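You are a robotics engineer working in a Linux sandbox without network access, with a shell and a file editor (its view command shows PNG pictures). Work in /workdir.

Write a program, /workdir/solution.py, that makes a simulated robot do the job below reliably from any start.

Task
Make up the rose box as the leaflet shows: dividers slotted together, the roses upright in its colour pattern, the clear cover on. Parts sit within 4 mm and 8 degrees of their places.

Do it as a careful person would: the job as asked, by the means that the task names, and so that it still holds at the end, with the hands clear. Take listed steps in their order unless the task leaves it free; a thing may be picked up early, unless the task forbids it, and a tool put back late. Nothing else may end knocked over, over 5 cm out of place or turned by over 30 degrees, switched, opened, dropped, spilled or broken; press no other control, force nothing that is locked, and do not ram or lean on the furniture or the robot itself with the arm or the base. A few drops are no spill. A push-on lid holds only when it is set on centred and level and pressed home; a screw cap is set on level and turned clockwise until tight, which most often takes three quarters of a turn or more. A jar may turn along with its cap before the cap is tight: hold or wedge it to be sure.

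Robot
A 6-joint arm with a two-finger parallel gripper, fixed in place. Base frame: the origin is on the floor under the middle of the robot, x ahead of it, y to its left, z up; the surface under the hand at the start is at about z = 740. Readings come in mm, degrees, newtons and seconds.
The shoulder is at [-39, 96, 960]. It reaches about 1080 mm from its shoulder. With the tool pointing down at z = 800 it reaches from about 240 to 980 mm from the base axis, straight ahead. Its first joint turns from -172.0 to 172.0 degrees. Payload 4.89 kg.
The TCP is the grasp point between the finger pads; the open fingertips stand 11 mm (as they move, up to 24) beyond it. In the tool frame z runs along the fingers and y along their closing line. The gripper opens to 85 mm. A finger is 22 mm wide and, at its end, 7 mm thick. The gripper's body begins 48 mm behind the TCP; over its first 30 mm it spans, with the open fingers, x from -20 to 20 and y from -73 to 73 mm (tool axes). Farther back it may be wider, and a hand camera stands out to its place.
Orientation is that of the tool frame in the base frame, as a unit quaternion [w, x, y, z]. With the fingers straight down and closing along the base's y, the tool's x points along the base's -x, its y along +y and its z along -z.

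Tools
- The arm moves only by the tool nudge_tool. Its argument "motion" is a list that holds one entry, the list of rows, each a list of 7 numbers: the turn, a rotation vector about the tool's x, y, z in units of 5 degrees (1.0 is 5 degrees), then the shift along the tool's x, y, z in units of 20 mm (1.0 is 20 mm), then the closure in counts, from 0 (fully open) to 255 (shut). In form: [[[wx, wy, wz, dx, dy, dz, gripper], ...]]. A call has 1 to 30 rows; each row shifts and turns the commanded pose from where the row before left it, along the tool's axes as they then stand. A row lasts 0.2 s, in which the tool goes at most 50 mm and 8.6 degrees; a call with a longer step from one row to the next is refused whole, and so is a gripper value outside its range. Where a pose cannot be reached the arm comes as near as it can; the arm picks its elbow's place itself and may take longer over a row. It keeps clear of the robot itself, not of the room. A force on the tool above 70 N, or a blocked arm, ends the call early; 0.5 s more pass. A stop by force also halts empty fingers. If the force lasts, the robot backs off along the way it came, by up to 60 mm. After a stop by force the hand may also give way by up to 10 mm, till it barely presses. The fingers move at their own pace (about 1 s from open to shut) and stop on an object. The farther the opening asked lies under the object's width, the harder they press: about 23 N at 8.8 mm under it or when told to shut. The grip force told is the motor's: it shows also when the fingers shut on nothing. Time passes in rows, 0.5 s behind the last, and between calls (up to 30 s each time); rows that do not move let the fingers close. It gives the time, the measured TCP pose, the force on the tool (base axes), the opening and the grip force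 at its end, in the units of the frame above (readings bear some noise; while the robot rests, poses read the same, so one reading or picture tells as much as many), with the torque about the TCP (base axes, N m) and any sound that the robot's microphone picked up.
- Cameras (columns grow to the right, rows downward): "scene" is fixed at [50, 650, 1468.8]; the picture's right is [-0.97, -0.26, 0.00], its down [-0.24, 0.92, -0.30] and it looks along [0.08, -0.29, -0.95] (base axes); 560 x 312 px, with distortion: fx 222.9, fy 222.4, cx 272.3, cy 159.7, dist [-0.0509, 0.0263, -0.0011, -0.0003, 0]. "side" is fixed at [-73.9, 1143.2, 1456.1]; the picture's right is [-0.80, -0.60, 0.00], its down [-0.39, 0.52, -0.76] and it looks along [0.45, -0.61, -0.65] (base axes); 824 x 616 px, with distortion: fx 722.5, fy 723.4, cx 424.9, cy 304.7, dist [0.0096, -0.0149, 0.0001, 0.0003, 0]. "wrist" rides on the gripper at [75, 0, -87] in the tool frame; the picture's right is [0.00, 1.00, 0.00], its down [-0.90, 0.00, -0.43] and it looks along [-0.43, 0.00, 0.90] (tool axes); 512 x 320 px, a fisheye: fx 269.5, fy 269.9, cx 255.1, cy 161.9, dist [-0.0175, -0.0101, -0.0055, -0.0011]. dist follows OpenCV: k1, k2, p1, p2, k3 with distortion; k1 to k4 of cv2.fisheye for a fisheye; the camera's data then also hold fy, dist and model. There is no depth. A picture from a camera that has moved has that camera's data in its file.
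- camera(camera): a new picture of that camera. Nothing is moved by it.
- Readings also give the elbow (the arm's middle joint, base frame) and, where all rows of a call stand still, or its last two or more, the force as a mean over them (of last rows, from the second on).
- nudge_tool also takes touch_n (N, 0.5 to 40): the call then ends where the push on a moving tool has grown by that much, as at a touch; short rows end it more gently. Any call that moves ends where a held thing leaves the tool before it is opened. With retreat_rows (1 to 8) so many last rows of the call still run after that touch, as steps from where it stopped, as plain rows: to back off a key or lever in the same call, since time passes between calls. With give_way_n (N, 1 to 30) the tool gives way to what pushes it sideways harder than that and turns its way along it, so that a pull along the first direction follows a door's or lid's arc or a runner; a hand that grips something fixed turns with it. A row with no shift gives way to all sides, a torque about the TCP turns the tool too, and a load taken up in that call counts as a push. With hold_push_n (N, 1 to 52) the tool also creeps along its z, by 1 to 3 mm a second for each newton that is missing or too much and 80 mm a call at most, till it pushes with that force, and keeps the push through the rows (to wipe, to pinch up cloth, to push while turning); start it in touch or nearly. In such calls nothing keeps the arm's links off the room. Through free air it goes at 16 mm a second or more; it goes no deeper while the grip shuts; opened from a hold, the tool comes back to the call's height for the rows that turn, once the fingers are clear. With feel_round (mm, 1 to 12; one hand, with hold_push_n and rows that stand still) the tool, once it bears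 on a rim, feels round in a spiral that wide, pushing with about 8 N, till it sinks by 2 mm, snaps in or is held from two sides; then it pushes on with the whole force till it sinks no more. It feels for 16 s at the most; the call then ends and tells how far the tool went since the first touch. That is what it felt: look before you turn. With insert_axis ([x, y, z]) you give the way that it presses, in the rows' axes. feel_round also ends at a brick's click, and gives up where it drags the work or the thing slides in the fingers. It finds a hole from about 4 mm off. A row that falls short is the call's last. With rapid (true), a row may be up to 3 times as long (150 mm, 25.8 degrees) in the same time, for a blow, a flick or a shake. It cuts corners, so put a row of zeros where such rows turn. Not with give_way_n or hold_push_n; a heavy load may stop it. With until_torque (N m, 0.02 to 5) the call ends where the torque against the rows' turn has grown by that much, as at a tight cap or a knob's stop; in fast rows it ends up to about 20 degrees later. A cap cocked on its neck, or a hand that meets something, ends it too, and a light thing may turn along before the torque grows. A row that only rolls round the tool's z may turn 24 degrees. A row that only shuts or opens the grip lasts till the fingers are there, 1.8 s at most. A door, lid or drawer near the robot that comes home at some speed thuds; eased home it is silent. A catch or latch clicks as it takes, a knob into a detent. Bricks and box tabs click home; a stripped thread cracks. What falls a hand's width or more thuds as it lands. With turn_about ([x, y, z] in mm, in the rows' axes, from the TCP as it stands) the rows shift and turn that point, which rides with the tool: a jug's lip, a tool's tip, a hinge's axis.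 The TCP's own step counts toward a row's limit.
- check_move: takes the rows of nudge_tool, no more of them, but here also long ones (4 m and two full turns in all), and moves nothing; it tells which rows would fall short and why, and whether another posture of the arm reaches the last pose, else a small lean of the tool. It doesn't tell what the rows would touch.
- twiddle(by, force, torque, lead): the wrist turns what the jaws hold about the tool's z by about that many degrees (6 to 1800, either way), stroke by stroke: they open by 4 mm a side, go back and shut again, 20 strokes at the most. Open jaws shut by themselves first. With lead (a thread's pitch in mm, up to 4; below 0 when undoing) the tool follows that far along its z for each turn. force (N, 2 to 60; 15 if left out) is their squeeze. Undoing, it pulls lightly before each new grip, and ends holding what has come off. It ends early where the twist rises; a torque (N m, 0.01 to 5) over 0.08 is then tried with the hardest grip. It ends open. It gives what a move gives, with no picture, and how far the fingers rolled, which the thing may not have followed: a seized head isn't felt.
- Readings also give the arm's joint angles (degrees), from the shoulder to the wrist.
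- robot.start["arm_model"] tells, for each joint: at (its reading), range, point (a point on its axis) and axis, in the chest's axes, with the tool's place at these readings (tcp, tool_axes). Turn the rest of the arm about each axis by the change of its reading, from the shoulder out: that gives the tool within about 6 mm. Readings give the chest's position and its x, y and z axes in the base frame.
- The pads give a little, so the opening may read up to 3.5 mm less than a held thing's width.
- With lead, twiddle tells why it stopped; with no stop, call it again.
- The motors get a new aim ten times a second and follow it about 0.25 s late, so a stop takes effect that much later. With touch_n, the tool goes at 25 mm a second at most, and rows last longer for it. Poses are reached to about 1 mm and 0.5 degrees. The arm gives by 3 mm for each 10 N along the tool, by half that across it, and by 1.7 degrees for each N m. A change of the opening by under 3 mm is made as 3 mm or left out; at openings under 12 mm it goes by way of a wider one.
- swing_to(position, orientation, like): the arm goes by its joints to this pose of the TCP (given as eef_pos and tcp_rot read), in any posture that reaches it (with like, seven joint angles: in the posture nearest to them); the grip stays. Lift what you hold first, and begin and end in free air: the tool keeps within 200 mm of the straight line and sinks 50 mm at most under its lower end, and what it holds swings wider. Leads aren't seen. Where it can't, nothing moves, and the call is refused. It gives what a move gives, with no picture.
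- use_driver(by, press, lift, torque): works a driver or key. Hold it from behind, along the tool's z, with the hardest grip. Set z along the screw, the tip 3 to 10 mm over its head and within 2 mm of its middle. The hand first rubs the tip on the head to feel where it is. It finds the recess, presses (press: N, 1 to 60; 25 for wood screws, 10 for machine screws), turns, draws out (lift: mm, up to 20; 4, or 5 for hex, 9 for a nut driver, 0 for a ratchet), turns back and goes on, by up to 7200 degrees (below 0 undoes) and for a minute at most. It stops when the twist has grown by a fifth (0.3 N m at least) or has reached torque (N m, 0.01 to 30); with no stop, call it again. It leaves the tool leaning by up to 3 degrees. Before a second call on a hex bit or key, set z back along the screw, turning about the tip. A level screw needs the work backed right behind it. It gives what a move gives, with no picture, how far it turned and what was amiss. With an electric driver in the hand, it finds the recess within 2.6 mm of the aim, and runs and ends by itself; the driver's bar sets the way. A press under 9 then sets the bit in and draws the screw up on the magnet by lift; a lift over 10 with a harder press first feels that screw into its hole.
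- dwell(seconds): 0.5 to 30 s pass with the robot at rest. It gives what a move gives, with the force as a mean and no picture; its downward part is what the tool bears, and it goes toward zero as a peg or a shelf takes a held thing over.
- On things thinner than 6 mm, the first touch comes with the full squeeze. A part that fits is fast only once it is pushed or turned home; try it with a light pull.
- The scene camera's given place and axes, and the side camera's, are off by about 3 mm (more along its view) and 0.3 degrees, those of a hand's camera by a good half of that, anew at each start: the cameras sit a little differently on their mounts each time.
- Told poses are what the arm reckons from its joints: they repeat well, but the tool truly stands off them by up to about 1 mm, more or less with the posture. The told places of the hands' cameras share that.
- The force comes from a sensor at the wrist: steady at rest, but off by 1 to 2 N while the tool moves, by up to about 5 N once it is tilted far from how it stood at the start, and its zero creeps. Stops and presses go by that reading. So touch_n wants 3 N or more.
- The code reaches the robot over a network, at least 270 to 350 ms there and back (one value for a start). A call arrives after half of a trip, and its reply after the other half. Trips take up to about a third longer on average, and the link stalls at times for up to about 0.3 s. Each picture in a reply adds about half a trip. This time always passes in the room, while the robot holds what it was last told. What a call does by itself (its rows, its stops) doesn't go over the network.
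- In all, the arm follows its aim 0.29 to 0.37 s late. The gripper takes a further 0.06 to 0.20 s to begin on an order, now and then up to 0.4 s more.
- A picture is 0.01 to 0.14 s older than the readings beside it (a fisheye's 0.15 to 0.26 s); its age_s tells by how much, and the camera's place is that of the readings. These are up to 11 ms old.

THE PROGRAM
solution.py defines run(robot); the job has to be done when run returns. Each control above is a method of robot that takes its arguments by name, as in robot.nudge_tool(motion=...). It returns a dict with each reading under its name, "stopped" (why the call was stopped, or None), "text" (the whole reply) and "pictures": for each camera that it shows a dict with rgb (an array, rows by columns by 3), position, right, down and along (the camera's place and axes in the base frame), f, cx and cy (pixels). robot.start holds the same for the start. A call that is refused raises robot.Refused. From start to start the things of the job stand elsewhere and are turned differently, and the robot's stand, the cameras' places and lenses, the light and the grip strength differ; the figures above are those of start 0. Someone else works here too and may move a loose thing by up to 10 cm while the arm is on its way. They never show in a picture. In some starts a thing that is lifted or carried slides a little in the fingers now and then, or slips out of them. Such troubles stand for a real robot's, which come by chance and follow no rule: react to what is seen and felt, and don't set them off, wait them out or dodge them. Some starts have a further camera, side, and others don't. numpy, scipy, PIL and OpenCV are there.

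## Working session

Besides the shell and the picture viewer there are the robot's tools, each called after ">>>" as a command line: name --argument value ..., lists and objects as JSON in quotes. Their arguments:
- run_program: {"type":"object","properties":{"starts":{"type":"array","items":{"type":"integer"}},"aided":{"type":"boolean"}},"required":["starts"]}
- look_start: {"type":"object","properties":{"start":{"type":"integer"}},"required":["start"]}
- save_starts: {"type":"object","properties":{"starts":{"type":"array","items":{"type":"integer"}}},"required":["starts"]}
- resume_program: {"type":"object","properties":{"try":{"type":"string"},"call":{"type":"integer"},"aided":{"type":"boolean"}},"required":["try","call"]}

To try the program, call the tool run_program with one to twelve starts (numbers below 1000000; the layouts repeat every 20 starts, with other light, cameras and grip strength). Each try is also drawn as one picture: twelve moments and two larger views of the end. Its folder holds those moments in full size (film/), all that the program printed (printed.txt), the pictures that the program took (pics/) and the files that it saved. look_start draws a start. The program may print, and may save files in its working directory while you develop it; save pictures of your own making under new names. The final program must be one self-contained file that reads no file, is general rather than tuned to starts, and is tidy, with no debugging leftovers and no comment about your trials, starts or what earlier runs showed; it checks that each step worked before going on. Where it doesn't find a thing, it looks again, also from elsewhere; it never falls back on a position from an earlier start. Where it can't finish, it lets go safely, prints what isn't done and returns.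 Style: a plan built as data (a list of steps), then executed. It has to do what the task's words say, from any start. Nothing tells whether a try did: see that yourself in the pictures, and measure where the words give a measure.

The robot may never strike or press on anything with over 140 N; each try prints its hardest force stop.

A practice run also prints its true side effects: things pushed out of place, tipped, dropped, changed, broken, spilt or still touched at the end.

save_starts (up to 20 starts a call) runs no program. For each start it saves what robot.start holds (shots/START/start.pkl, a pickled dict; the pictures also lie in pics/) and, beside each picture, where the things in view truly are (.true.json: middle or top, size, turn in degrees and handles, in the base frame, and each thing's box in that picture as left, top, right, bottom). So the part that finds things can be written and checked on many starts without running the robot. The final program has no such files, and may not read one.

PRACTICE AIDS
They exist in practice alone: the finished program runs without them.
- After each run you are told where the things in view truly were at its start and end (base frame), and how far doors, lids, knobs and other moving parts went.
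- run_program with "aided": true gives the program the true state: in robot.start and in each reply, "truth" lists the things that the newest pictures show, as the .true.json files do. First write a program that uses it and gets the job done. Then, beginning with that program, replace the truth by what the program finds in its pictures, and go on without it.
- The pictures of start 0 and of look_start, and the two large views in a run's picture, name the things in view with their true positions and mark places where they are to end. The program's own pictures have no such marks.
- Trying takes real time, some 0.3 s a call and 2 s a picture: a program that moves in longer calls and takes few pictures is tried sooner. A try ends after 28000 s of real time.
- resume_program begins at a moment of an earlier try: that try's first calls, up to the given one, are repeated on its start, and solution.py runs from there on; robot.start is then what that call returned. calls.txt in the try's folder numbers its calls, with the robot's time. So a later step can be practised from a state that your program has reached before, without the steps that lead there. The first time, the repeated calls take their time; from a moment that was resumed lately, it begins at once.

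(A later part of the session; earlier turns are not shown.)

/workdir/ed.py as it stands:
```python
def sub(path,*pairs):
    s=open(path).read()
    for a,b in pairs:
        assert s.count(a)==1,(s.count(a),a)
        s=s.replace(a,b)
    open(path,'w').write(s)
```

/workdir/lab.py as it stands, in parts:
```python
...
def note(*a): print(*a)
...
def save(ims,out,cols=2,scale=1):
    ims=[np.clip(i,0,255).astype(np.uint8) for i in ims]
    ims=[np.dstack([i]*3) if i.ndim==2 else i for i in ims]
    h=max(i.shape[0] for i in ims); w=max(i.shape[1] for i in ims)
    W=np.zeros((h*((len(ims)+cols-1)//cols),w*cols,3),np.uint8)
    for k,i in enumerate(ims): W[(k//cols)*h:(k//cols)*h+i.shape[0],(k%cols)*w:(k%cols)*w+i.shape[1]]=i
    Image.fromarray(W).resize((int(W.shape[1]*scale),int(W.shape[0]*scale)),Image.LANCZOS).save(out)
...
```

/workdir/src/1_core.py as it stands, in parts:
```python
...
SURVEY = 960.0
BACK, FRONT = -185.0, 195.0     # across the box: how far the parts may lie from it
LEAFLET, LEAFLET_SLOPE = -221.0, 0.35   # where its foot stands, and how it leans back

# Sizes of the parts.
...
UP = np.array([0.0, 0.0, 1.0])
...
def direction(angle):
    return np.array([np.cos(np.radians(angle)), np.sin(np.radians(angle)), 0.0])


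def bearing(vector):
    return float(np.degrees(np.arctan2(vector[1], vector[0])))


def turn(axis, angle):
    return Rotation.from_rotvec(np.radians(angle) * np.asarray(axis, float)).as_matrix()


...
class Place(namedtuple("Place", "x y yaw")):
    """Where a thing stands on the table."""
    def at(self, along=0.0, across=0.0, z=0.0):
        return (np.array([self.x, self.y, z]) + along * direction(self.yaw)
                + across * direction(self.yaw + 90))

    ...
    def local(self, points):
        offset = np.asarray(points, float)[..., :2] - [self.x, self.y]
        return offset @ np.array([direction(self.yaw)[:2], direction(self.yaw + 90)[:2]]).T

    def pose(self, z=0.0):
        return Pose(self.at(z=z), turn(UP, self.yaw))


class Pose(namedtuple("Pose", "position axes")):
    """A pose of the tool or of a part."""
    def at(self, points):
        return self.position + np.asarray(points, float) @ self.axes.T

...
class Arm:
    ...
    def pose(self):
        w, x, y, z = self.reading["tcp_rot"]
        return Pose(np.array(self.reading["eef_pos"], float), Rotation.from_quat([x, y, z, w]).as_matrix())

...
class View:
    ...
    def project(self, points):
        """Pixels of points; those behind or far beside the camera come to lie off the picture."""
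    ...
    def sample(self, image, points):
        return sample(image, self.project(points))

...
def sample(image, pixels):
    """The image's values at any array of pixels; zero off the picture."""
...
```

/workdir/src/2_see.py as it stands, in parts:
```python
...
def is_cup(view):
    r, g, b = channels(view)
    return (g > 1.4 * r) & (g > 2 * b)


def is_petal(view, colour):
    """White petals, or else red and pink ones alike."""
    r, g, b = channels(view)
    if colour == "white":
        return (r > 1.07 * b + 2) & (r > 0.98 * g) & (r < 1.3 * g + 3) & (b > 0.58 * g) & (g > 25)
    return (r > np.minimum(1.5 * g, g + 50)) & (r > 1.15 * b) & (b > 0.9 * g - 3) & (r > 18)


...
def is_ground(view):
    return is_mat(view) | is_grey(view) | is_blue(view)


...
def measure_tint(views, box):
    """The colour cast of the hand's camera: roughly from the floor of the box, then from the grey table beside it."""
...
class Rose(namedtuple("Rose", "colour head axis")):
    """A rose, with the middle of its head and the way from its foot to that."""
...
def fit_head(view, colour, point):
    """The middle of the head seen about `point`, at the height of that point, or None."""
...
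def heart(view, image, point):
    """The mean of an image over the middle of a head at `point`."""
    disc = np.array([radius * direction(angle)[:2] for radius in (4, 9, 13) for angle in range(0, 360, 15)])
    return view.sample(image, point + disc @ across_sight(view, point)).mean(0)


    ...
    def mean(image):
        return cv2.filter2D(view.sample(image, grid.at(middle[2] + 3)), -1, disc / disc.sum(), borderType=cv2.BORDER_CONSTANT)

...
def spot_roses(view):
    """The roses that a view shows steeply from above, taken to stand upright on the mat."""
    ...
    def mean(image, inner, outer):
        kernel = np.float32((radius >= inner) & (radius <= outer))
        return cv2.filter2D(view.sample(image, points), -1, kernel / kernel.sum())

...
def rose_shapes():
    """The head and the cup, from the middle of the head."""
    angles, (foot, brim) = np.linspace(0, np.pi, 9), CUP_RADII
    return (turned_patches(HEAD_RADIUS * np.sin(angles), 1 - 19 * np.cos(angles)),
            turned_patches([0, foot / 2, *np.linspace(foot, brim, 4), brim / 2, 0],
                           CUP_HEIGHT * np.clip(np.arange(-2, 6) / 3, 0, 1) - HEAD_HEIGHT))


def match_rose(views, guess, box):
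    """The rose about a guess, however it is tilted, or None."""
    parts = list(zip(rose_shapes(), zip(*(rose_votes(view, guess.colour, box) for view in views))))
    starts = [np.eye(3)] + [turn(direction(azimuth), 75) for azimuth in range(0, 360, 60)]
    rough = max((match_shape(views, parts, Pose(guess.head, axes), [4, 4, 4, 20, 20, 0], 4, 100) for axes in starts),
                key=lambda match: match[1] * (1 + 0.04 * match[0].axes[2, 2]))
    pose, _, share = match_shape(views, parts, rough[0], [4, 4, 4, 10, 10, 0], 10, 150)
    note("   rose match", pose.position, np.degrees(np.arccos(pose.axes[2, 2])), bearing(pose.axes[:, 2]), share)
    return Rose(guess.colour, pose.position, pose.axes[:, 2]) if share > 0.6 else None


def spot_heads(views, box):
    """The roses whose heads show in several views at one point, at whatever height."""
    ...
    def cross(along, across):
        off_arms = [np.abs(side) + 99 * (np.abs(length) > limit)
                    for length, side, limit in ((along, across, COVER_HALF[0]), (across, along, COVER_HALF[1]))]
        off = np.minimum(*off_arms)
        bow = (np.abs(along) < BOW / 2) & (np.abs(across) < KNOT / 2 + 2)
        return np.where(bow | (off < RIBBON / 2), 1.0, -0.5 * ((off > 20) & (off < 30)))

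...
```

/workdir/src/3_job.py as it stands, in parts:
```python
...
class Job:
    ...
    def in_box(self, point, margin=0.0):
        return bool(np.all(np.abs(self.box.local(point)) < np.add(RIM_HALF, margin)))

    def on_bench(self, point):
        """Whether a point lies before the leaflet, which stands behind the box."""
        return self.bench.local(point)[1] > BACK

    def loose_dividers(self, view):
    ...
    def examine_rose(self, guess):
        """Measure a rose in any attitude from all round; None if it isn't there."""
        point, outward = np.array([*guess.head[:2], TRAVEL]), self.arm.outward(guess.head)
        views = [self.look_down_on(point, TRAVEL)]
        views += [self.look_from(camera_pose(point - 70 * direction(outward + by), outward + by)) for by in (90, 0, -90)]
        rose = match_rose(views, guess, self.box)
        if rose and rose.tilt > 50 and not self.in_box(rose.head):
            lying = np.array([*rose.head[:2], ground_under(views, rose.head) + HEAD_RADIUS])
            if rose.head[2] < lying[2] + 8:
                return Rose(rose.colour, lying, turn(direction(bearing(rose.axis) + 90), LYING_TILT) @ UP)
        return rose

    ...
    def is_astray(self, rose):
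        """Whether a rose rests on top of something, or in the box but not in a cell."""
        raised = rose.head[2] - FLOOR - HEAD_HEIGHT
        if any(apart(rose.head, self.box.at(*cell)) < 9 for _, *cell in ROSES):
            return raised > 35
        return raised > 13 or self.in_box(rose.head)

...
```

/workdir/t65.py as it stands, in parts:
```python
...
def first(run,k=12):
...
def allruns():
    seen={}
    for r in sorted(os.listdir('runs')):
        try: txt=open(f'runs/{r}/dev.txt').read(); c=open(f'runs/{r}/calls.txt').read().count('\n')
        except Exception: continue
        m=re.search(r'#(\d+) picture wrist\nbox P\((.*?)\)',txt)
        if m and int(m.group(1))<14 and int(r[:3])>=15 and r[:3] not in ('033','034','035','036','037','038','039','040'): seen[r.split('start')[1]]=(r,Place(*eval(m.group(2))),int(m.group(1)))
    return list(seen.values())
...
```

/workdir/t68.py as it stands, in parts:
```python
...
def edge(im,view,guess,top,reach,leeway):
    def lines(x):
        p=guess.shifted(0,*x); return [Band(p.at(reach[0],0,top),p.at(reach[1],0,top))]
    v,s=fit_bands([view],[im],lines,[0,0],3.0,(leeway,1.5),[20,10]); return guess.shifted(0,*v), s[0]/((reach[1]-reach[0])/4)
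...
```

```bash
cd /workdir && sed -n 660,960p src/3_job.py; cat src/9_dev.py; cat t70.py t69.py t65.py
```

```text
        arm.move(pose.moved(12 * UP), 5, touch=3.5) or arm.move(pose.moved(-0.5 * UP), 3, touch=3.5)
        note("  put", arm.pose.position - pose.position, arm.width)
        if arm.pose.position[2] > pose.position[2] + 14:
            raise Setback("the rose met something on the way down")
        self.let_go()
        self.roses.append(Rose(colour, head, UP))

    def stand_up(self, rose):
        """Stand a rose on a free spot; one that is hard to get at is first laid down there, or given room."""
        neighbours = sorted((other for other in self.roses if 28 < apart(other.head, rose.head) < 100
                             and not self.in_filled_cell(other.head)), key=lambda other: apart(other.head, rose.head))
        if not any(map(self.set_aside, chain([rose], filter(None, map(self.measure_rose, neighbours))))):
            raise Setback("the fallen rose can't be got at")

    def set_aside(self, rose):
        """Put a rose on a free spot, upright if the grip allows. Tells whether there was a way to."""
        arm, azimuth, others = self.arm, bearing(rose.axis), self.obstacles(rose.head)
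        ground = max(rose.head[2] - HEAD_HEIGHT, TABLE if rose.head[2] < MAT + 17 else MAT)
        way = self.best_grasp(rose_grasps(rose), others + [level_obstacle(ground)])
        note("  stand up", azimuth, rose.tilt, way and (way[0].position - rose.head, way[0].axes[:, 2], way[0].axes[:, 1], way[1]))
        if not way:
            return False
        (grasp, opening), spot = way, self.free_place(0, self.obstacles()).at(z=MAT)
        for tilt, height, spins in ((0, HEAD_HEIGHT, range(0, 360, 20)),
                                    (LYING_TILT, HEAD_RADIUS + 0.5, (180, 150, 210, 120, 240))):
            head, tipped = spot + height * UP, grasp.turned(direction(azimuth - 90), rose.tilt - tilt, rose.head)
            goals = [tipped.turned(UP, arm.outward(spot) + spin - azimuth, rose.head).moved(head - rose.head) for spin in spins]
            for goal in goals if tilt else sorted(goals, key=lambda goal: abs(arm.posture(goal)[1])):
                if (goal.axes[2, 2] < -0.6 and abs(goal.axes[2, 1]) < 0.7 and arm.reaches(goal, goal.moved(45 * UP))
                        and clearances(goal, (opening,), others + [level_obstacle(MAT)]).min() > 2.5):
                    self.take_rose(rose, grasp, opening)
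                    arm.rise(TRAVEL)
                    self.put_rose(rose.colour, goal, head)
                    return True
        return False

    def is_astray(self, rose):
        """Whether a rose rests on top of something, or in the box but not in a cell."""
        raised = rose.head[2] - FLOOR - HEAD_HEIGHT
        if any(apart(rose.head, self.box.at(*cell)) < 9 for _, *cell in ROSES):
            return raised > 35
        return raised > 13 or self.in_box(rose.head)

    def tries_at(self, rose):
        return sum(apart(pose.position, rose.head) < 20 for pose in self.tried)

    def clear_strays(self):
        """After a setback, take off any rose that has come to rest on the dividers or on other roses."""
        for _ in range(4):
            if not self.upset:
                return
            self.survey()
            box = self.box
            views = [self.look_from(camera_pose(box.at(along, across, SURVEY - 20), box.yaw + by), SURVEY - 20)
                     for by, across in ((-90, 200), (90, -100)) for along in (350, 200, 50, -100)[::-by // 90]]
            guesses = [rose for rose in spot_heads(self.views + views, box)
                       if BACK < self.bench.local(rose.head)[1] < FRONT and self.is_astray(rose)]
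            note("strays", [(rose.colour, box.local(rose.head), rose.head[2]) for rose in guesses])
            roses = filter(None, map(self.examine_rose, sorted(guesses, key=lambda rose: -rose.head[2])))
            self.upset = any(self.is_astray(rose) and self.tries_at(rose) < 3 and self.set_aside(rose) for rose in roses)

    def set_rose(self, colour, along, across):
        """See to it that a rose of this colour stands in the middle of a cell."""
        cell = (along, across)
        self.filled.discard(cell)
        for _ in range(8):
            view = self.look_into_box(*cell)
            middle = self.box.at(*cell, FLOOR + HEAD_HEIGHT)
            rose = fit_in_cell(view, self.box, middle)
            note("  in cell", cell, rose and (rose.colour, self.box.local(rose.head) - cell))
            if rose and rose.colour == colour and apart(rose.head, middle) < 2.7:
                self.roses = [other for other in self.roses if apart(other.head, middle) > 28]
                return self.filled.add(cell)
            rose = (self.measure_rose(rose) or rose) if rose else self.searching(lambda: self.find_rose(colour))
            if rose.tilt > 22 or rose.colour != colour:
                self.stand_up(rose)
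            else:
                self.move_rose(rose, cell)
        raise Setback("the rose doesn't get into its place")

    def move_rose(self, rose, cell):
        def target():
            return self.box.at(*cell, FLOOR + HEAD_HEIGHT)

        rest = min((TABLE, FLOOR if self.in_box(rose.head) else MAT), key=lambda z: abs(z + HEAD_HEIGHT - rose.head[2]))
        head = np.array([*rose.head[:2], np.clip(rest + HEAD_HEIGHT, rose.head[2] - 3, rose.head[2] + 3)])
        for lean, bites in [(lean, bites) for lean in (0, 8, 16, 24, 32) for bites in ROSE_BITES]:
            source, goal = (self.rose_grip(point, lean, bite, self.obstacles(head))
                            for point, bite in zip((head, target()), bites))
            if source and goal:
                break
        else:
            raise Setback("there is no way to grip the rose")
        note("  grip", lean, bites, source.heading, goal.heading)
        self.take_rose(rose._replace(head=head), source)
        box = self.box
        view = self.look_from(goal.moved(65 * UP), TRAVEL - 20)
        seen = fit_box(view, box, walls=2)
        note("  hover", seen and (apart(seen, box), seen.yaw - box.yaw))
        if not seen or apart(seen, box) > 1.5:
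            self.check_hold()
            self.look_into_box(cell[0])
        self.put_rose(rose.colour, goal.along_with(box.pose(), self.box.pose()), target())

    # ---- the cover

    def find_cover(self):
        """The pose of the cover's top, seen from two sides, or None."""
        guess = self.cover
        if not guess:
            return None
        outward = self.arm.outward(guess)
        views = [self.look_from(camera_pose(guess.at(z=SURVEY - 20) - 70 * direction(outward + by), outward + by), SURVEY - 20)
                 for by in (90, -90)]
        self.cover = search_cover(views, guess, 270)
        rough = self.cover and match_cover(views, self.cover.pose(MAT + COVER_HEIGHT + 8))
        cover = rough and fit_cover(views, rough)
        note("cover", self.cover, cover and (cover.place, cover.position[2], np.degrees(cover.axes[:2, 2])))
        if not cover or apart(cover.position, guess) > 50:
            return None
        self.cover = cover.place
        return cover

    def cover_grasp(self, cover, across=False, lean=0, back=0.0, skew=0.0):
        """A pose at the bow, which is gripped across its width or else over its length."""
        place = cover.place
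        heading = self.arm.easier(place, place.yaw + (90 if across else 0))
        axes = attitude(heading - skew * np.sign(wrap(heading - self.arm.outward(place))), lean)
        tip = tip_length(BOW if across else KNOT)
        position = cover.position - back * direction(heading) - axes[:, 2] * (tip - 8)
        position[2] = cover.position[2] + 3.5 + tip * np.cos(np.radians(lean)) + 11 * np.sin(np.radians(lean))
        return Pose(position, axes).along_with(cover.level, cover)

    def cover_way(self, *covers):
        """The most upright way to grip the cover that the arm can keep at and above all these poses."""
        ways = sorted(((across, lean) for lean in range(0, 46, 5) for across in (False, True)),
                      key=lambda way: way[1] + 25 * way[0])
        return next((way for way in ways
                     if self.arm.reaches(*(self.cover_grasp(cover.moved(30 * UP), *way) for cover in covers))), None)

    def take_cover(self, cover, way):
        arm, width, pose = self.arm, BOW if way[0] else KNOT, self.cover_grasp(cover, *way)
        arm.opening = opening = min(width + 30, WIDEST)
        arm.travel(pose.moved(30 * UP), max(TRAVEL, cover.position[2] + 70))
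        self.take(pose, opening, 0, lambda: abs(arm.width - width) < 8)
        self.check_hold()

    def gap_to_box(self, cover):
        rim = np.array([point for band in rim_lines(self.box) for point in np.linspace(band.start, band.end, 12)])
        return Obstacle(cover, COVER_HALF, 0, 1e4).distance(rim).min()

    def uncover_box(self):
        """Take the cover off again where it has dropped onto the box."""
        if not self.cover_spot:
            return
        cover = self.searching(self.find_cover)
        if self.gap_to_box(cover.place) < 2:
            way = self.cover_way(cover, self.cover_spot)
            if not way:
                raise Setback("the cover is out of reach")
            self.take_cover(cover, way)
            goal = self.cover_grasp(self.cover_spot, *way)
            self.arm.rise(COVER_TRAVEL, 8)
            self.arm.travel(self.arm.within_reach(goal.moved(25 * UP)), COVER_TRAVEL, 25)
            self.check_hold()
            self.arm.move(goal.moved(-4 * UP), 4, touch=5)
            self.let_go()
            self.cover = self.cover_spot.place

    def put_cover_on(self):
        """Put the cover on, and see that it sits down on the box."""
        for _ in range(5):
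            cover = self.searching(self.find_cover)
            way = self.cover_way(cover, self.box.pose(RIM + COVER_HEIGHT))
            note("  way", way)
            if way:
                break
            self.draw_cover_near(cover)
        else:
            raise Setback("the cover doesn't come within reach")
        self.cover_spot = self.cover_spot or cover
        self.move_cover(cover, way)
        cover = self.searching(self.find_cover)
        if apart(cover.position, self.box) > 10 or abs(cover.position[2] - FLOOR - COVER_HEIGHT) > 3:
            raise Setback("the cover doesn't sit on the box")

    def move_cover(self, cover, way):
        """Take the cover by its bow, measure it in the hand and feel it down over the box."""
        arm, (across, lean) = self.arm, way
        self.take_cover(cover, way)
        grasp = arm.pose
        arm.move(arm.within_reach(arm.aim.moved(25 * UP)), 8)
        above = self.cover_grasp(self.box.pose(COVER_TRAVEL - 30), *way)
        back = ((16 if across else 45) + 2.2 * lean) * (lean < 30)
        view = self.look_from(above.moved(-back * direction(above.heading)), above.position[2])
        self.check_hold()
        box = fit_box(view, self.box, walls=2)
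        held = fit_cover([view], cover.along_with(grasp, view.pose))
        note("  held", box, self.box, held and held.position - cover.along_with(grasp, view.pose).position)
        if not box:
            raise Setback("the box isn't where it was")
        if not held:
            raise Setback("the cover has shifted in the hand")
        self.box = box
        seat = view.pose.along_with(held, box.facing(held.place.yaw).pose(FLOOR + COVER_HEIGHT))
        arm.move(seat.moved((held.position[2] - FLOOR - COVER_HEIGHT) * UP), 15)
        for radius, angle in [(0, 0)] + [(radius, angle) for radius in (2, 4) for angle in (0, 180, 90, 270, 45, 225, 135, 315)]:
            aside = seat.moved(radius * direction(box.yaw + angle))
            arm.move(aside.moved((RIM - FLOOR + 6) * UP), 5, touch=6)
            arm.move(aside.moved(-3 * UP), 3, touch=7)
            note("  lowered", radius, angle, arm.pose.position - seat.position, arm.force)
            if arm.pose.position[2] < seat.position[2] + 8:
                self.let_go()
                self.cover = box
                return
        raise Setback("the cover doesn't go down over the box")

    def draw_cover_near(self, cover):
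        """Take the near end of the bow of a far cover and set the cover down a little nearer."""
        arm, place = self.arm, cover.place
        ways = [(across, lean, 0 if across else 24, skew)
                for skew in (0, 8, 16, 24) for lean in (35, 45) for across in (False, True)]
        way = next((way for way in ways if arm.reaches(self.cover_grasp(cover.moved(15 * UP), *way))), None)
        note("  draw near", way)
        if not way:
            raise Setback("the cover is out of reach")
        self.take_cover(cover, way)
        outward = arm.outward(place)
        spin = np.clip(wrap(outward - arm.aim.heading), -25, 25)
        goals = [Place(*(place.at() - 70 * direction(outward + by))[:2], place.yaw + part * spin)
                 for by in (0, 20, -20, 40, -40) for part in (1, 0)]
        goal = max(goals, key=lambda goal: min(self.gap_to_box(goal), 30))
        arm.move(arm.aim.along_with(place.pose(), goal.pose(2)), 6, touch=20)
        self.let_go()
        self.cover = goal

    def withdraw(self):
        self.recover()
        self.arm.rise(SURVEY)


# ---------------------------------------------------------------- the plan

Step = namedtuple("Step", "stage name action arguments", defaults=[()])
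HALF = PITCH / 2
DIVIDERS = [("long", LONG, 0, -HALF), ("long", LONG, 0, HALF),
            ("short", SHORT, 0, 0), ("short", SHORT, -PITCH, 0), ("short", SHORT, PITCH, 0)]
ROSES = [("white", -HALF, 0), ("white", HALF, 0),
         ("pink", -HALF, -PITCH), ("pink", -3 * HALF, 0), ("pink", HALF, -PITCH),
         ("pink", -HALF, PITCH), ("pink", 3 * HALF, 0), ("pink", HALF, PITCH),
         ("red", -3 * HALF, -PITCH), ("red", -3 * HALF, PITCH), ("red", 3 * HALF, -PITCH), ("red", 3 * HALF, PITCH)]
PLAN = [
    Step("start", "find the box", Job.find_box),
    Step("start", "find the parts", Job.survey),
    Step("dividers", "stand fallen dividers up", Job.right_dividers),
    *(Step("dividers", f"slot in a {name} divider", Job.slot_divider, slot) for name, *slot in DIVIDERS),
    Step("roses", "clear stray roses", Job.clear_strays),
    *(Step("roses", f"set a {rose[0]} rose", Job.set_rose, rose) for rose in ROSES),
    Step("cover", "keep the box open", Job.uncover_box),
    Step("cover", "clear stray roses", Job.clear_strays),
    *(Step("cover", f"check a {rose[0]} rose", Job.set_rose, rose) for rose in ROSES),
    Step("cover", "put the cover on", Job.put_cover_on),
]
ATTEMPTS = 5


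def carry_out(job, plan):
    """Work through the plan, and go over a stage again after a setback. Gives the steps that are left."""
    index, setbacks, stages = 0, Counter(), [step.stage for step in plan]
    while index < len(plan):
        step = plan[index]
        try:
            note("STEP", step.name, step.arguments)
            step.action(job, *step.arguments)
            index += 1
        except Setback as setback:
            note("SETBACK", setback)
            print(f"{step.name}: {setback}"[:120])
            job.recover()
            setbacks[index] += 1
            if setbacks[index] == ATTEMPTS:
                break
            index = stages.index(step.stage)
    return plan[index:]


def run(robot):
    job = Job(robot)
    left = carry_out(job, PLAN)
    job.withdraw()
    if left:
        print("Not done:", "; ".join(step.name for step in left)[:100])


import json as _json, traceback as _tb
np.set_printoptions(suppress=True,precision=2,linewidth=220)
_F=open('dev.txt','w')
def note(*a):
    def f(x):
        if isinstance(x,Place): return 'P(%.1f,%.1f,%.2f)'%tuple(x)
        if isinstance(x,(float,np.floating)): return '%.2f'%x
        if isinstance(x,(list,tuple)): return '('+' '.join(f(y) for y in x)+')'
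        return str(x)
    print(*[f(x) for x in a],file=_F,flush=True)
class _Log:
    def __init__(s,r): s._r=r; s.start=r.start; s.Refused=r.Refused; s.n=0; s.last=r.start; s.f=open('log.jsonl','w'); s.truth=r.start.get('truth')
    def __getattr__(s,name):
        def call(**kw):
            r=getattr(s._r,name)(**kw); s.n+=1
            if 'truth' in r: s.truth=r['truth']
            if 'eef_pos' in r:
                s.last=r
                extra={k:v for k,v in kw.items() if k!='motion'}
                note('   #%d'%s.n,'t',r['t'],str(r['eef_pos']),'F',str(r['contact_force']),'M',str(r['moment']),'w',r['gripper_width'],r['finger_force'],extra or '',(r['stopped'] or '')[:120], str([l for l in r['text'].split('\n') if 'sound' in l or 'short' in l or 'felt' in l] or ''))
            if name=='camera':
                p=r['pictures'][kw['camera']]
                s.f.write(_json.dumps({'n':s.n,'cam':kw['camera'],'pos':[float(x) for x in p['position']],'eef':s.last['eef_pos'],'rot':s.last['tcp_rot'],'w':s.last['gripper_width'],'truth':r.get('truth'),'mount':[float(x) for x in _JOB[0].mount] if _JOB else [0]*6})+'\n'); s.f.flush()
                note('   #%d'%s.n,'picture',kw['camera'])
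            return r
        return call
_JOB=[]
_init=Job.__init__
def _i(self,*a,**k): _init(self,*a,**k); _JOB[:]=[self]
Job.__init__=_i
_run=run
def run(robot):
    try: _run(_Log(robot))
    except Exception:
        note(_tb.format_exc()); raise
from t65 import *
import lab; lab.note=lambda *a:None
R=[x for x in allruns() if x[0][-3:] in '120 144 167 173 183 203 207 225 265 107 140 143 164 171 174 182 200 204 213 223 231 240 245'.split()][int(sys.argv[1])::2]
for r,box,n in R:
    V=first(r,14); k=[v.log['n'] for v in V].index(n); cal=V[k-3:k+1]; S=V[k+1:k+6]; t=measure_tint(cal,box)
    for v in S: v.rgb=np.float32(v.rgb/t)
    roses=[]
    for _,rose in sorted([(apart(q.head,v.position),q) for v in S for q in spot_roses(v) if box.local(q.head)[1]>BACK],key=lambda e:e[0]):
        if all(apart(rose.head,o.head)>32 for o in roses): roses.append(rose)
    print(r[-3:],[tuple(box.local(q.head).round().astype(int).tolist()) for q in roses if q.colour=='white' or r[-3:]=='245' and q.colour=='red'],end='; ',flush=True)
from t65 import *
exec(open('src/3_job.py').read().split('class Job')[0])
note=lambda *a:None
import lab; lab.note=note
R=allruns()[int(sys.argv[1])::2]
for r,box,n in R:
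    V=first(r,14); k=[v.log['n'] for v in V].index(n); cal=V[k-3:k+1]; S=V[k+1:k+6]; raw=[v.rgb for v in S]
    g=np.median(np.concatenate([v.rgb[is_grey(v)] for v in cal]),0); out=[]
    for t in (g/g.mean(),measure_tint(cal,box)):
        for v,x in zip(S,raw): v.rgb=np.float32(x/t)
        roses=[]
        for _,rose in sorted([(apart(q.head,v.position),q) for v in S for q in spot_roses(v) if box.local(q.head)[1]>BACK],key=lambda e:e[0]):
            if all(apart(rose.head,o.head)>32 for o in roses): roses.append(rose)
        c=Counter(q.colour for q in roses); B=[b for v in S for b in spot_dividers(v) if abs(box.local(b.place)[0]-285)<80 and -150<box.local(b.place)[1]<20]
        out.append((c['white'],c['pink'],c['red'],len(B)>0,bool(search_cover(S,box,650))))
    if out[0]!=(2,6,4,True,True) or out[0]!=out[1]: print(r,*out,flush=True)
from lab import *
import re,os
def first(run,k=12):
    fs=sorted(glob.glob(f'runs/{run}/pics/*_wrist.png'),key=lambda f:int(f.split('/')[-1].split('_')[0]))
    fs=[f for f in fs if not f.endswith('/000_wrist.png')]
    L=[json.loads(l) for l in open(f'runs/{run}/log.jsonl')]; L=[l for l in L if l['cam']=='wrist']
    out=[]
    for f,l in list(zip(fs[-len(L):],L))[:k]:
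        w,x,y,z=l['rot']
        v=View(loadpic(f),np.array(l.get('mount',np.zeros(6)),float),Pose(np.array(l['eef']),Rotation.from_quat([x,y,z,w]).as_matrix()),l['w']); v.file=f; v.log=l; out.append(v)
    return out
def allruns():
    seen={}
    for r in sorted(os.listdir('runs')):
        try: txt=open(f'runs/{r}/dev.txt').read(); c=open(f'runs/{r}/calls.txt').read().count('\n')
        except Exception: continue
        m=re.search(r'#(\d+) picture wrist\nbox P\((.*?)\)',txt)
        if m and int(m.group(1))<14 and int(r[:3])>=15 and r[:3] not in ('033','034','035','036','037','038','039','040'): seen[r.split('start')[1]]=(r,Place(*eval(m.group(2))),int(m.group(1)))
    return list(seen.values())
if __name__=='__main__':
  for r,box,n in allruns():
    V=[v for v in first(r,7) if v.log['n']<=n][-4:]
    def med(P):
        c=np.concatenate([v.sample(v.rgb,P)[v.sample(v.clear,P)>0.9] for v in V]); return np.median(c,0)
    G=lambda us,vs,z: np.array([box.at(u,w,z) for u in us for w in vs])
    floor=med(G(range(-80,81,10),range(-50,51,10),FLOOR)); mat=med(G(range(-110,111,10),(-130,-120,120,130),MAT)); tab=med(G(range(-150,151,10),(-200,-185,-170),TABLE))
    t=measure_tint(V); f=lambda c:'%.2f %.2f %3d'%(c[0]/c[1],c[2]/c[1],c[1])
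    print(r[-3:],'tint',f(t*100)[:9],'| table',f(tab),'| mat',f(mat),'| floor',f(floor))
```

```bash
cd /workdir && cat lab.py ed.py && cat > t71.py <<'E'
from lab import *
import re,os,lab
lab.note=lambda *a:None
def cupshare(V,head,axis):
    z=axis; x=np.cross(z,[0.3,0.9,0.1]); x/=np.linalg.norm(x); pose=Pose(head,np.stack([x,np.cross(z,x),z],1))
    P=pose.at(rose_shapes()[1][:,0])
    return [round(float(v.sample(is_cup(v)*v.clear,P).mean()),2) for v in V]
for r in sorted(os.listdir('runs')):
    if r[:3] not in ('040','041'): continue
    L=[l for l in open(f'runs/{r}/dev.txt').read().split('\n')]
    m=re.search(r'box P\((.*?)\)','\n'.join(L))
    if not m: continue
    box=Place(*eval(m.group(1)))
    V=None; pics=[]; k=0
    for l in L:
        m=re.match(r'   #(\d+) picture wrist',l)
        if m: pics.append(int(m.group(1))); continue
        if l.startswith('   #'): continue
        if 'rose match' in l and len(pics)>=4 or ('rose match' in l and k<2 and len(pics)>=0 and False):
            q=[float(x) for x in re.findall(r'-?\d+\.?\d*',l)]
            head=np.array(q[:3]); tilt,az,share=q[3:6]
            if V is None:
                from t65 import first
                V={v.log['n']:v for v in first(r,999)}
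            axis=turn(direction(az+90),tilt)@UP
            print(r[-3:],box.local(head).round(),head[2],tilt,share,cupshare([V[n] for n in pics[-4:]],head,axis),flush=True)
        pics=[]
    V=None
E
timeout 500 python3 t71.py
```

```text
import json, glob, pickle, numpy as np, cv2, sys
from PIL import Image
np.set_printoptions(suppress=True,precision=3,linewidth=220)
def note(*a): print(*a)
exec(open('src/1_core.py').read()); exec(open('src/2_see.py').read())
def loadpic(f):
    d=json.load(open(f[:-4]+'.json')); d['rgb']=np.array(Image.open(f).convert('RGB')); return d
def views(run,mount=np.zeros(6)):
    fs=sorted(glob.glob(f'runs/{run}/pics/*_wrist.png'),key=lambda f:int(f.split('/')[-1].split('_')[0]))
    fs=[f for f in fs if not f.endswith('/000_wrist.png')]
    L=[json.loads(l) for l in open(f'runs/{run}/log.jsonl')]
    L=[l for l in L if l['cam']=='wrist']
    out=[]
    for f,l in zip(fs[-len(L):],L):
        w,x,y,z=l['rot']
        v=View(loadpic(f),np.array(l.get('mount',mount),float),Pose(np.array(l['eef']),Rotation.from_quat([x,y,z,w]).as_matrix()),l['w']); v.file=f; v.log=l
        out.append(v)
    import re
    m=re.search(r'#(\d+) picture wrist\nbox P\((.*?)\)',open(f'runs/{run}/dev.txt').read())
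    t=measure_tint([v for v in out if v.log['n']<=int(m.group(1))][-4:],Place(*eval(m.group(2))))
    for v in out: v.rgb=np.float32(v.rgb/t); v.tint=t
    return out
def truth(s):
    T={}
    for f in glob.glob(f'shots/{s}/**/*.true.json',recursive=True):
        d=json.load(open(f))
        for t in (d if isinstance(d,list) else d.get('things',[])): T[t['name']]=t
    return T
def save(ims,out,cols=2,scale=1):
    ims=[np.clip(i,0,255).astype(np.uint8) for i in ims]
    ims=[np.dstack([i]*3) if i.ndim==2 else i for i in ims]
    h=max(i.shape[0] for i in ims); w=max(i.shape[1] for i in ims)
    W=np.zeros((h*((len(ims)+cols-1)//cols),w*cols,3),np.uint8)
    for k,i in enumerate(ims): W[(k//cols)*h:(k//cols)*h+i.shape[0],(k%cols)*w:(k%cols)*w+i.shape[1]]=i
    Image.fromarray(W).resize((int(W.shape[1]*scale),int(W.shape[0]*scale)),Image.LANCZOS).save(out)
MOUNTS={0:[0.05,1.24,1.49,.2,-.17,-.03],6:[1.14,-.12,.29,.2,.15,.03],9:[.33,1.94,2.45,.1,-.18,-.02],15:[.53,-1.12,.91,.15,-.15,-.01],16:[1.38,-.38,-1.82,.03,-.34,-.02]}
def sub(path,*pairs):
    s=open(path).read()
    for a,b in pairs:
        assert s.count(a)==1,(s.count(a),a)
        s=s.replace(a,b)
    open(path,'w').write(s)
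240 [ 9. 46.] 832.26 6.75 0.91 [0.0, 0.17, 0.15, 0.01]
240 [36. 65.] 798.94 2.0 0.95 [0.0, 0.0, 0.0, 0.0]
261 [147.  29.] 768.33 87.96 0.94 [0.5, 0.59, 0.68, 0.65]
261 [271. -58.] 766.02 95.43 0.95 [0.66, 0.67, 0.59, 0.66]
261 [98.  2.] 800.36 54.02 0.95 [0.62, 0.65, 0.58, 0.42]
261 [ 97. -64.] 797.68 93.5 0.95 [0.65, 0.75, 0.64, 0.56]
261 [271. -56.] 770.92 74.31 0.96 [0.71, 0.69, 0.66, 0.69]
261 [-84.   4.] 801.21 1.82 0.94 [0.0, 0.0, 0.15, 0.12]
261 [-84.   4.] 799.79 1.98 0.96 [0.0, 0.0, 0.16, 0.11]
265 [-83.   2.] 799.14 1.01 0.97 [0.0, 0.0, 0.16, 0.09]
265 [-83.   3.] 800.35 4.18 0.96 [0.0, 0.0, 0.17, 0.08]
265 [-83.   3.] 799.55 1.75 0.97 [0.0, 0.0, 0.17, 0.07]
265 [ 201. -204.] 796.4 15.92 0.57 [0.0, 0.0, 0.0, 0.0]
269 [ -2. -35.] 831.6 4.24 0.96 [0.0, 0.02, 0.06, 0.08]
269 [-96. -62.] 801.23 53.06 0.94 [0.61, 0.45, 0.54, 0.65]
269 [466. -33.] 762.08 79.73 0.94 [0.63, 0.85, 0.89, 0.71]
269 [-196.  -70.] 770.73 74.44 0.95 [0.67, 0.63, 0.61, 0.66]
269 [-196.  -71.] 770.35 74.68 0.96 [0.7, 0.64, 0.61, 0.66]
269 [-196.  -70.] 770.24 74.26 0.96 [0.7, 0.63, 0.6, 0.68]
269 [264. 156.] 769.7 74.43 0.95 [0.68, 0.65, 0.58, 0.66]
269 [263. 156.] 770.24 74.17 0.96 [0.68, 0.66, 0.6, 0.65]
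269 [-17. -30.] 826.14 58.99 0.93 [0.58, 0.36, 0.54, 0.65]
270 [-84.   1.] 799.43 3.28 0.95 [0.0, 0.0, 0.2, 0.12]
270 [-84.   1.] 798.6 2.77 0.97 [0.0, 0.0, 0.19, 0.16]
270 [458. -22.] 759.51 81.1 0.86 [0.71, 0.69, 0.69, 0.58]
270 [-84.   1.] 798.47 2.92 0.97 [0.0, 0.0, 0.16, 0.13]
270 [-84.   1.] 798.62 3.07 0.95 [0.0, 0.0, 0.18, 0.14]
271 [461. -30.] 762.27 81.49 0.95 [0.64, 0.71, 0.8, 0.67]
271 [150. 157.] 771.71 74.36 0.96 [0.7, 0.68, 0.62, 0.67]
272 [466. -37.] 759.53 80.65 0.8 [0.66, 0.82, 0.89, 0.79]
272 [462. -38.] 759.05 81.37 0.8 [0.68, 0.85, 0.87, 0.76]
272 [158. 156.] 762.08 94.68 0.91 [0.62, 0.61, 0.57, 0.63]
275 [22. -8.] 797.36 62.67 0.97 [0.56, 0.67, 0.71, 0.61]
275 [-84.   2.] 799.17 7.33 0.96 [0.0, 0.0, 0.12, 0.13]
276 [332. -19.] 769.91 86.42 0.96 [0.45, 0.65, 0.67, 0.61]
279 [307. 134.] 790.32 4.84 0.96 [0.0, 0.02, 0.17, 0.09]
279 [-82.   2.] 799.29 18.09 0.96 [0.0, 0.0, 0.0, 0.0]
```

```bash
cd /workdir && cat src/4_exp.py src/8_inject.py; grep -v "^   #" runs/041_start265/dev.txt | grep -n -B6 -A3 "rose match" | grep -v "^--" | cut -c1-170 | sed -n 1,400p | grep -A12 -B8 "strays" | head -70; for r in runs/041_*; do echo $r $(grep "^cover" $r/dev.txt | tail -1) $(grep -m1 "^box" $r/dev.txt | cut -c1-40); done
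```

```text
INJECT={'rose':(0.22,7,21,3)}; SEED=7
import time as _time
_T0=_time.time(); _look0=Job.look
def _look(self):
    if _time.time()-_T0>80*60: raise RuntimeError('out of practice time')
    return _look0(self)
Job.look=_look


# dev only: fault injection
import zlib as _z
_INJ={'left':None,'rng':None,'count':Counter()}
_take0,_send0,_init0=Job.take,Arm._send,Job.__init__
def _kind(grip,opening): return 'rose' if grip else 'divider' if opening<=16 else 'cover'
def _take(self,pose,opening,grip,check,*a,**k):
    _INJ['left']=None
    _take0(self,pose,opening,grip,check,*a,**k)
    import inspect
    names=[f.function for f in inspect.stack()[:5]]
    kind=next((k for k,f in (('rose','move_rose'),('divider','move_divider'),('cover','move_cover')) if f in names),None)
    if kind in INJECT:
        p,lo,hi,most=INJECT[kind]
        if _INJ['rng'].random()<p and _INJ['count'][kind]<most:
            _INJ['left']=int(_INJ['rng'].integers(lo,hi)); _INJ['kind']=kind
def _send(self,rows,**limits):
    left=_INJ['left']
    if left is not None and not _JOB[0].held: left=_INJ['left']=None
    if left is None or not any(abs(x)>1e-9 for r in rows for x in r[:6]): return _send0(self,rows,**limits)
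    if left>=len(rows):
        _INJ['left']-=len(rows); return _send0(self,rows,**limits)
    _INJ['left']=None; _INJ['count'][_INJ['kind']]+=1
    wide=min(self.width+(12 if _INJ['kind']!='divider' else 10),85)
    new=[*rows[:left],*[[*r[:6],wide] for r in rows[left:left+3]]]
    new+=[[0]*6+[wide]]*4
    note('INJECT',_INJ['kind'],left,len(rows))
    _send0(self,new,**limits)
    self.aim=self.pose
    _send0(self,[[0]*6+[self.opening]])
    self.reading=dict(self.reading,stopped='stopped in row 1: the held thing left the tool; injected'); self.aim=self.pose
    return self.reading['stopped']
def _init1(self,robot):
    _init0(self,robot)
    _INJ['rng']=np.random.default_rng(_z.crc32(str((robot.start['eef_pos'],robot.start['joint angles'] if 'joint angles' in robot.start else 0,[np.asarray(p['rgb']).sum() for p in robot.start.get('pictures',{}).values()],SEED)).encode()))
Job.take,Arm._send,Job.__init__=_take,_send,_init1
130-  rose pink [ 510.22 -135.17  789.  ] [ 510.24 -135.2   787.54] 0.03
131:   rose match [ 508.78 -134.91  795.24] 6.84 -170.14 0.98
132-  grip 0 (4 1) -15.17 -0.17
133-INJECT rose 5 13
134-SETBACK stopped in row 1: the held thing left the tool
135-STEP clear stray roses ()
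136-  box P(672.5,-523.5,89.93)
137-survey () P(556.5,-822.5,93.00) 11 ((p [ 539. -235.]) (p [ 674. -436.]) (p [ 673. -609.]) (r [ 510. -271.]) (r [ 635. -334.]) (r [ 572. -345.]) (r [ 506. -576.]) (w [
138-strays ((pink [-46.97  15.77] 855.50))
139:   rose match [ 671.19 -608.48  799.14] 1.01 84.79 0.97
140-STEP set a white rose (white -29.00 0)
141-  box P(672.5,-523.3,89.91)
142-  in cell (-29.00 0) (white [1.58 0.69])
159-  box P(672.0,-523.2,89.89)
160-  in cell (87.00 0) (pink [0.83 0.01])
161-STEP set a pink rose (pink 29.00 58.00)
162-  box P(672.2,-523.2,89.89)
163-  in cell (29.00 58.00) None
164-  rose pink [ 539.62 -234.95  789.  ] [ 539.72 -234.77  788.41] 0.20
165:   rose match [ 538.49 -234.2   794.05] 11.71 118.88 0.99
166-  grip 0 (4 1) 29.89 -0.11
--
194-  rose red [ 573.1  -344.57  789.  ] [ 573.06 -344.63  788.48] 0.07
195:   rose match [ 572.85 -344.26  787.87] 12.33 152.15 0.98
196-  grip 0 (1.50 -1.50) -30.04 -0.04
197-INJECT rose 7 8
198-SETBACK stopped in row 1: the held thing left the tool
199-STEP clear stray roses ()
200-  box P(672.6,-523.5,89.96)
201-survey () P(556.6,-822.5,93.00) 12 ((r [ 615. -611.]) (p [ 615. -496.]) (p [ 674. -436.]) (p [ 674. -609.]) (r [ 509. -271.]) (w [ 676. -499.]) (p [ 615. -555.]) (r [
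202-strays ((pink [-46.98  15.88] 855.50))
203:   rose match [ 670.81 -608.42  800.35] 4.18 138.90 0.96
204-STEP set a white rose (white -29.00 0)
205-  box P(672.7,-523.0,89.87)
206-  in cell (-29.00 0) (white [1.62 0.61])
232-  box P(672.6,-523.3,89.89)
233-  in cell (-87.00 58.00) (red [-1.    0.05])
234-STEP set a red rose (red 87.00 -58.00)
235-  box P(672.2,-523.0,89.97)
236-  in cell (87.00 -58.00) (red [5.45 6.84])
237-  rose red [ 723.48 -430.87  789.  ] [ 723.38 -430.88  795.26] 0.08
238:   rose match [ 722.6  -430.35  797.76] 5.23 90.80 0.97
239-  grip 0 (0 0) -0.03 -0.03
240-  hover (0.14 0.07)
241-INJECT rose 1 10
242-SETBACK stopped in row 1: the held thing left the tool
243-STEP clear stray roses ()
244-  box P(672.4,-523.3,89.91)
245-survey () P(556.4,-822.3,93.00) 12 ((r [ 614. -611.]) (p [ 615. -496.]) (p [ 673. -436.]) (p [ 673. -609.]) (r [ 509. -272.]) (w [ 677. -499.]) (p [ 615. -556.]) (r [
246-strays ((pink [-46.96  15.72] 855.50) (white [ 157.31 -157.96] 810.50))
247:   rose match [ 670.67 -608.25  799.55] 1.75 119.95 0.97
248:   rose match [ 878.85 -324.78  796.4 ] 15.92 -59.24 0.57
249-STEP set a white rose (white -29.00 0)
250-  box P(672.6,-523.3,89.83)
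251-  in cell (-29.00 0) (white [1.64 0.72])
280-  box P(672.0,-522.9,89.96)
281-  in cell (87.00 -58.00) (red [-0.18 -0.78])
282-STEP set a red rose (red 87.00 58.00)
283-  box P(672.4,-523.2,89.92)
284-  in cell (87.00 58.00) None
285-  rose red [ 511.05 -271.09  789.  ] [ 510.98 -271.16  790.33] 0.10
286:   rose match [ 510.7  -271.04  787.92] 11.87 147.57 0.97
runs/041_start260 box P(425.4,424.9,89.93) mount [ 0.76 -0
runs/041_start261 cover P(846.0,102.9,135.00) (P(845.8,105.1,134.60) 820.35 [ 0.23 -0.08]) box P(848.2,106.6,134.84) mount [ 0.7 -
runs/041_start263 box P(424.4,426.0,90.37) mount [-1.84 -0
runs/041_start265 cover P(671.9,-522.3,90.00) (P(671.3,-522.6,89.86) 819.68 [ 0.28 -0.21]) box P(673.8,-525.3,89.82) mount [ 0.76
runs/041_start266 box P(724.2,-476.0,90.14) mount [ 1.03 -
runs/041_start269 box P(525.8,424.9,89.90) mount [ 0.25 1
runs/041_start270 cover P(776.6,38.2,135.00) (P(775.7,37.3,134.78) 819.53 [ 0.32 -0.01]) box P(777.4,36.7,135.03) mount [-0.9 -0
runs/041_start271 cover P(422.4,424.9,90.00) (P(422.9,424.6,90.05) 820.15 [0.11 0.28]) box P(424.7,425.1,89.89) mount [ 0.53 2
runs/041_start272 cover P(472.2,424.6,90.00) (P(472.7,425.4,90.58) 819.54 [0.18 0.26]) box P(474.9,425.5,90.13) mount [-1.57 -0
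runs/041_start275 cover P(526.4,675.4,0.00) (P(524.3,674.8,-0.15) 819.76 [0.21 0.05]) box P(524.8,675.4,180.03) mount [ 0.26
runs/041_start276 cover P(624.5,473.3,0.00) (P(624.5,473.2,-0.38) 820.58 [0.06 0.08]) box P(625.1,475.1,179.97) mount [-0.6 -
runs/041_start279 cover P(847.2,104.3,135.00) (P(846.8,106.3,135.46) 818.60 [ 0.28 -0.02]) box P(848.6,105.8,135.19) mount [ 0.7 -
```

```bash
cd /workdir && python3 - <<'E'
from ed import sub
sub('src/1_core.py',('BACK, FRONT = -185.0, 195.0     # across the box: how far the parts may lie from it\n','BACK, FRONT = -185.0, 195.0     # across the box: how far the parts may lie from it\nEDGE = 215.0                    # beyond this, nothing stays on the table\n'))
sub('src/2_see.py',('''    note("   rose match", pose.position, np.degrees(np.arccos(pose.axes[2, 2])), bearing(pose.axes[:, 2]), share)
    return Rose(guess.colour, pose.position, pose.axes[:, 2]) if share > 0.6 else None
''','''    note("   rose match", pose.position, np.degrees(np.arccos(pose.axes[2, 2])), bearing(pose.axes[:, 2]), share)
    rose, cup = Rose(guess.colour, pose.position, pose.axes[:, 2]), pose.at(rose_shapes()[1][:, 0])
    cup_shows = np.mean([view.sample(is_cup(view), cup) for view in views]) > 0.08
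    return rose if share > 0.68 and (cup_shows or rose.tilt < 45) else None
'''))
sub('src/3_job.py',('''        """Whether a point lies before the leaflet, which stands behind the box."""
        return self.bench.local(point)[1] > BACK
''','''        """Whether a point lies between the leaflet, which stands behind the box, and the table's edge."""
        return BACK < self.bench.local(point)[1] < EDGE
'''),
('''        rose = match_rose(views, guess, self.box)
        if rose and rose.tilt > 50 and not self.in_box(rose.head):
''','''        rose = match_rose(views, guess, self.box)
        if not rose or not self.on_bench(rose.head):
            return None
        if rose.tilt > 50 and not self.in_box(rose.head):
'''),
('''            guesses = [rose for rose in spot_heads(self.views + views, box)
                       if BACK < self.bench.local(rose.head)[1] < FRONT and self.is_astray(rose)]
''','''            guesses = [rose for rose in spot_heads(self.views + views, box)
                       if self.on_bench(rose.head) and self.is_astray(rose)]
'''))
E
cat > t72.py <<'E'
from t65 import *
import lab; lab.note=lambda *a:None
r,box,n=[x for x in allruns() if x[0].endswith('245')][0]
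V=first(r,14); k=[v.log['n'] for v in V].index(n); cal=V[k-3:k+1]; S=V[k+1:k+6]; t=measure_tint(cal,box); print(r,t)
for v in S: v.rgb=np.float32(v.rgb/t)
for v in S: print([(q.colour[0],*box.local(q.head).round().astype(int).tolist()) for q in spot_roses(v)])
save([v.rgb for v in S[1:5]],'o.png')
E
python3 t72.py; grep -m1 "^survey" runs/031_start245/dev.txt
```

```text
031_start245 [0.97  1.006 1.024]
[]
[('r', -52, 167)]
[('r', -53, 168), ('p', 60, 148)]
[('p', 60, 148), ('r', 180, 102), ('p', 191, 164), ('r', 253, 165)]
[('w', 314, 165), ('w', 377, 40), ('w', 471, 261), ('r', 180, 103), ('r', 252, 164), ('p', 314, 103), ('p', 315, 40), ('p', 377, 102), ('p', 389, 166)]
survey (P(689.6,-239.0,89.59) P(768.0,-272.5,90.00)) P(558.6,-824.5,93.00) 13 ((p [ 527. -465.]) (p [ 574. -148.]) (w [ 636. -148.]) (r [ 510. -272.]) (r [ 636. -334.]) (r [ 573. -346.]) (r [ 507. -577.]) (p [ 510. -136.]) (p [ 511. -334.]) (p [ 573. -211.]) (p [ 636. -210.]) (w [ 511. -211.]) (w [416. -53.]))
```

View /workdir/o.png

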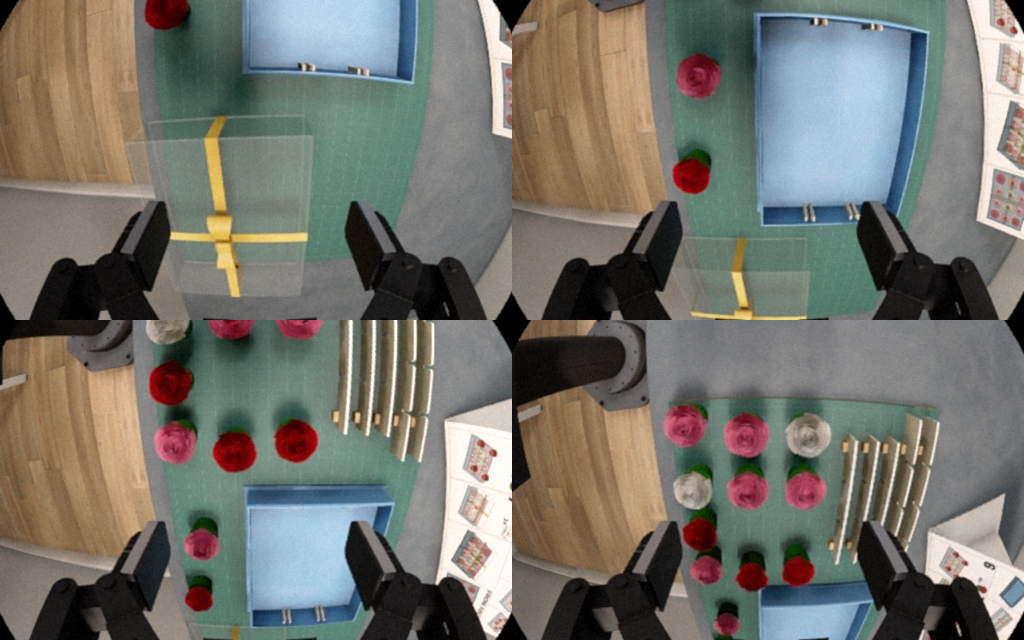

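```bash
cd /workdir && cat >> t72.py <<'E'
v=S[3]; p=box.at(191,40,789); print(v.project(p), heart(v,v.rgb,p), fit_head(v,'red',p))
c=v.project(p).astype(int); sl=np.s_[c[1]-40:c[1]+40,c[0]-40:c[0]+40]
save([v.rgb[sl]*1.5,255*is_petal(v,'red')[sl],255*is_ground(v)[sl],255*is_cup(v)[sl]],'o.png',4,3)
print(v.rgb[c[1]-20:c[1]+21:5,c[0]].round())
E
python3 t72.py | tail -10
```

```text
[295.047 121.272] [103.299   3.099   5.248] [ 635.975 -334.264  789.   ]
[[ 61.   2.   0.]
 [ 56.   1.   0.]
 [102.   9.  15.]
 [112.   1.   4.]
 [105.   4.   4.]
 [ 83.   4.   6.]
 [ 79.   0.   3.]
 [143.   5.  14.]
 [122.  33.  29.]]
```

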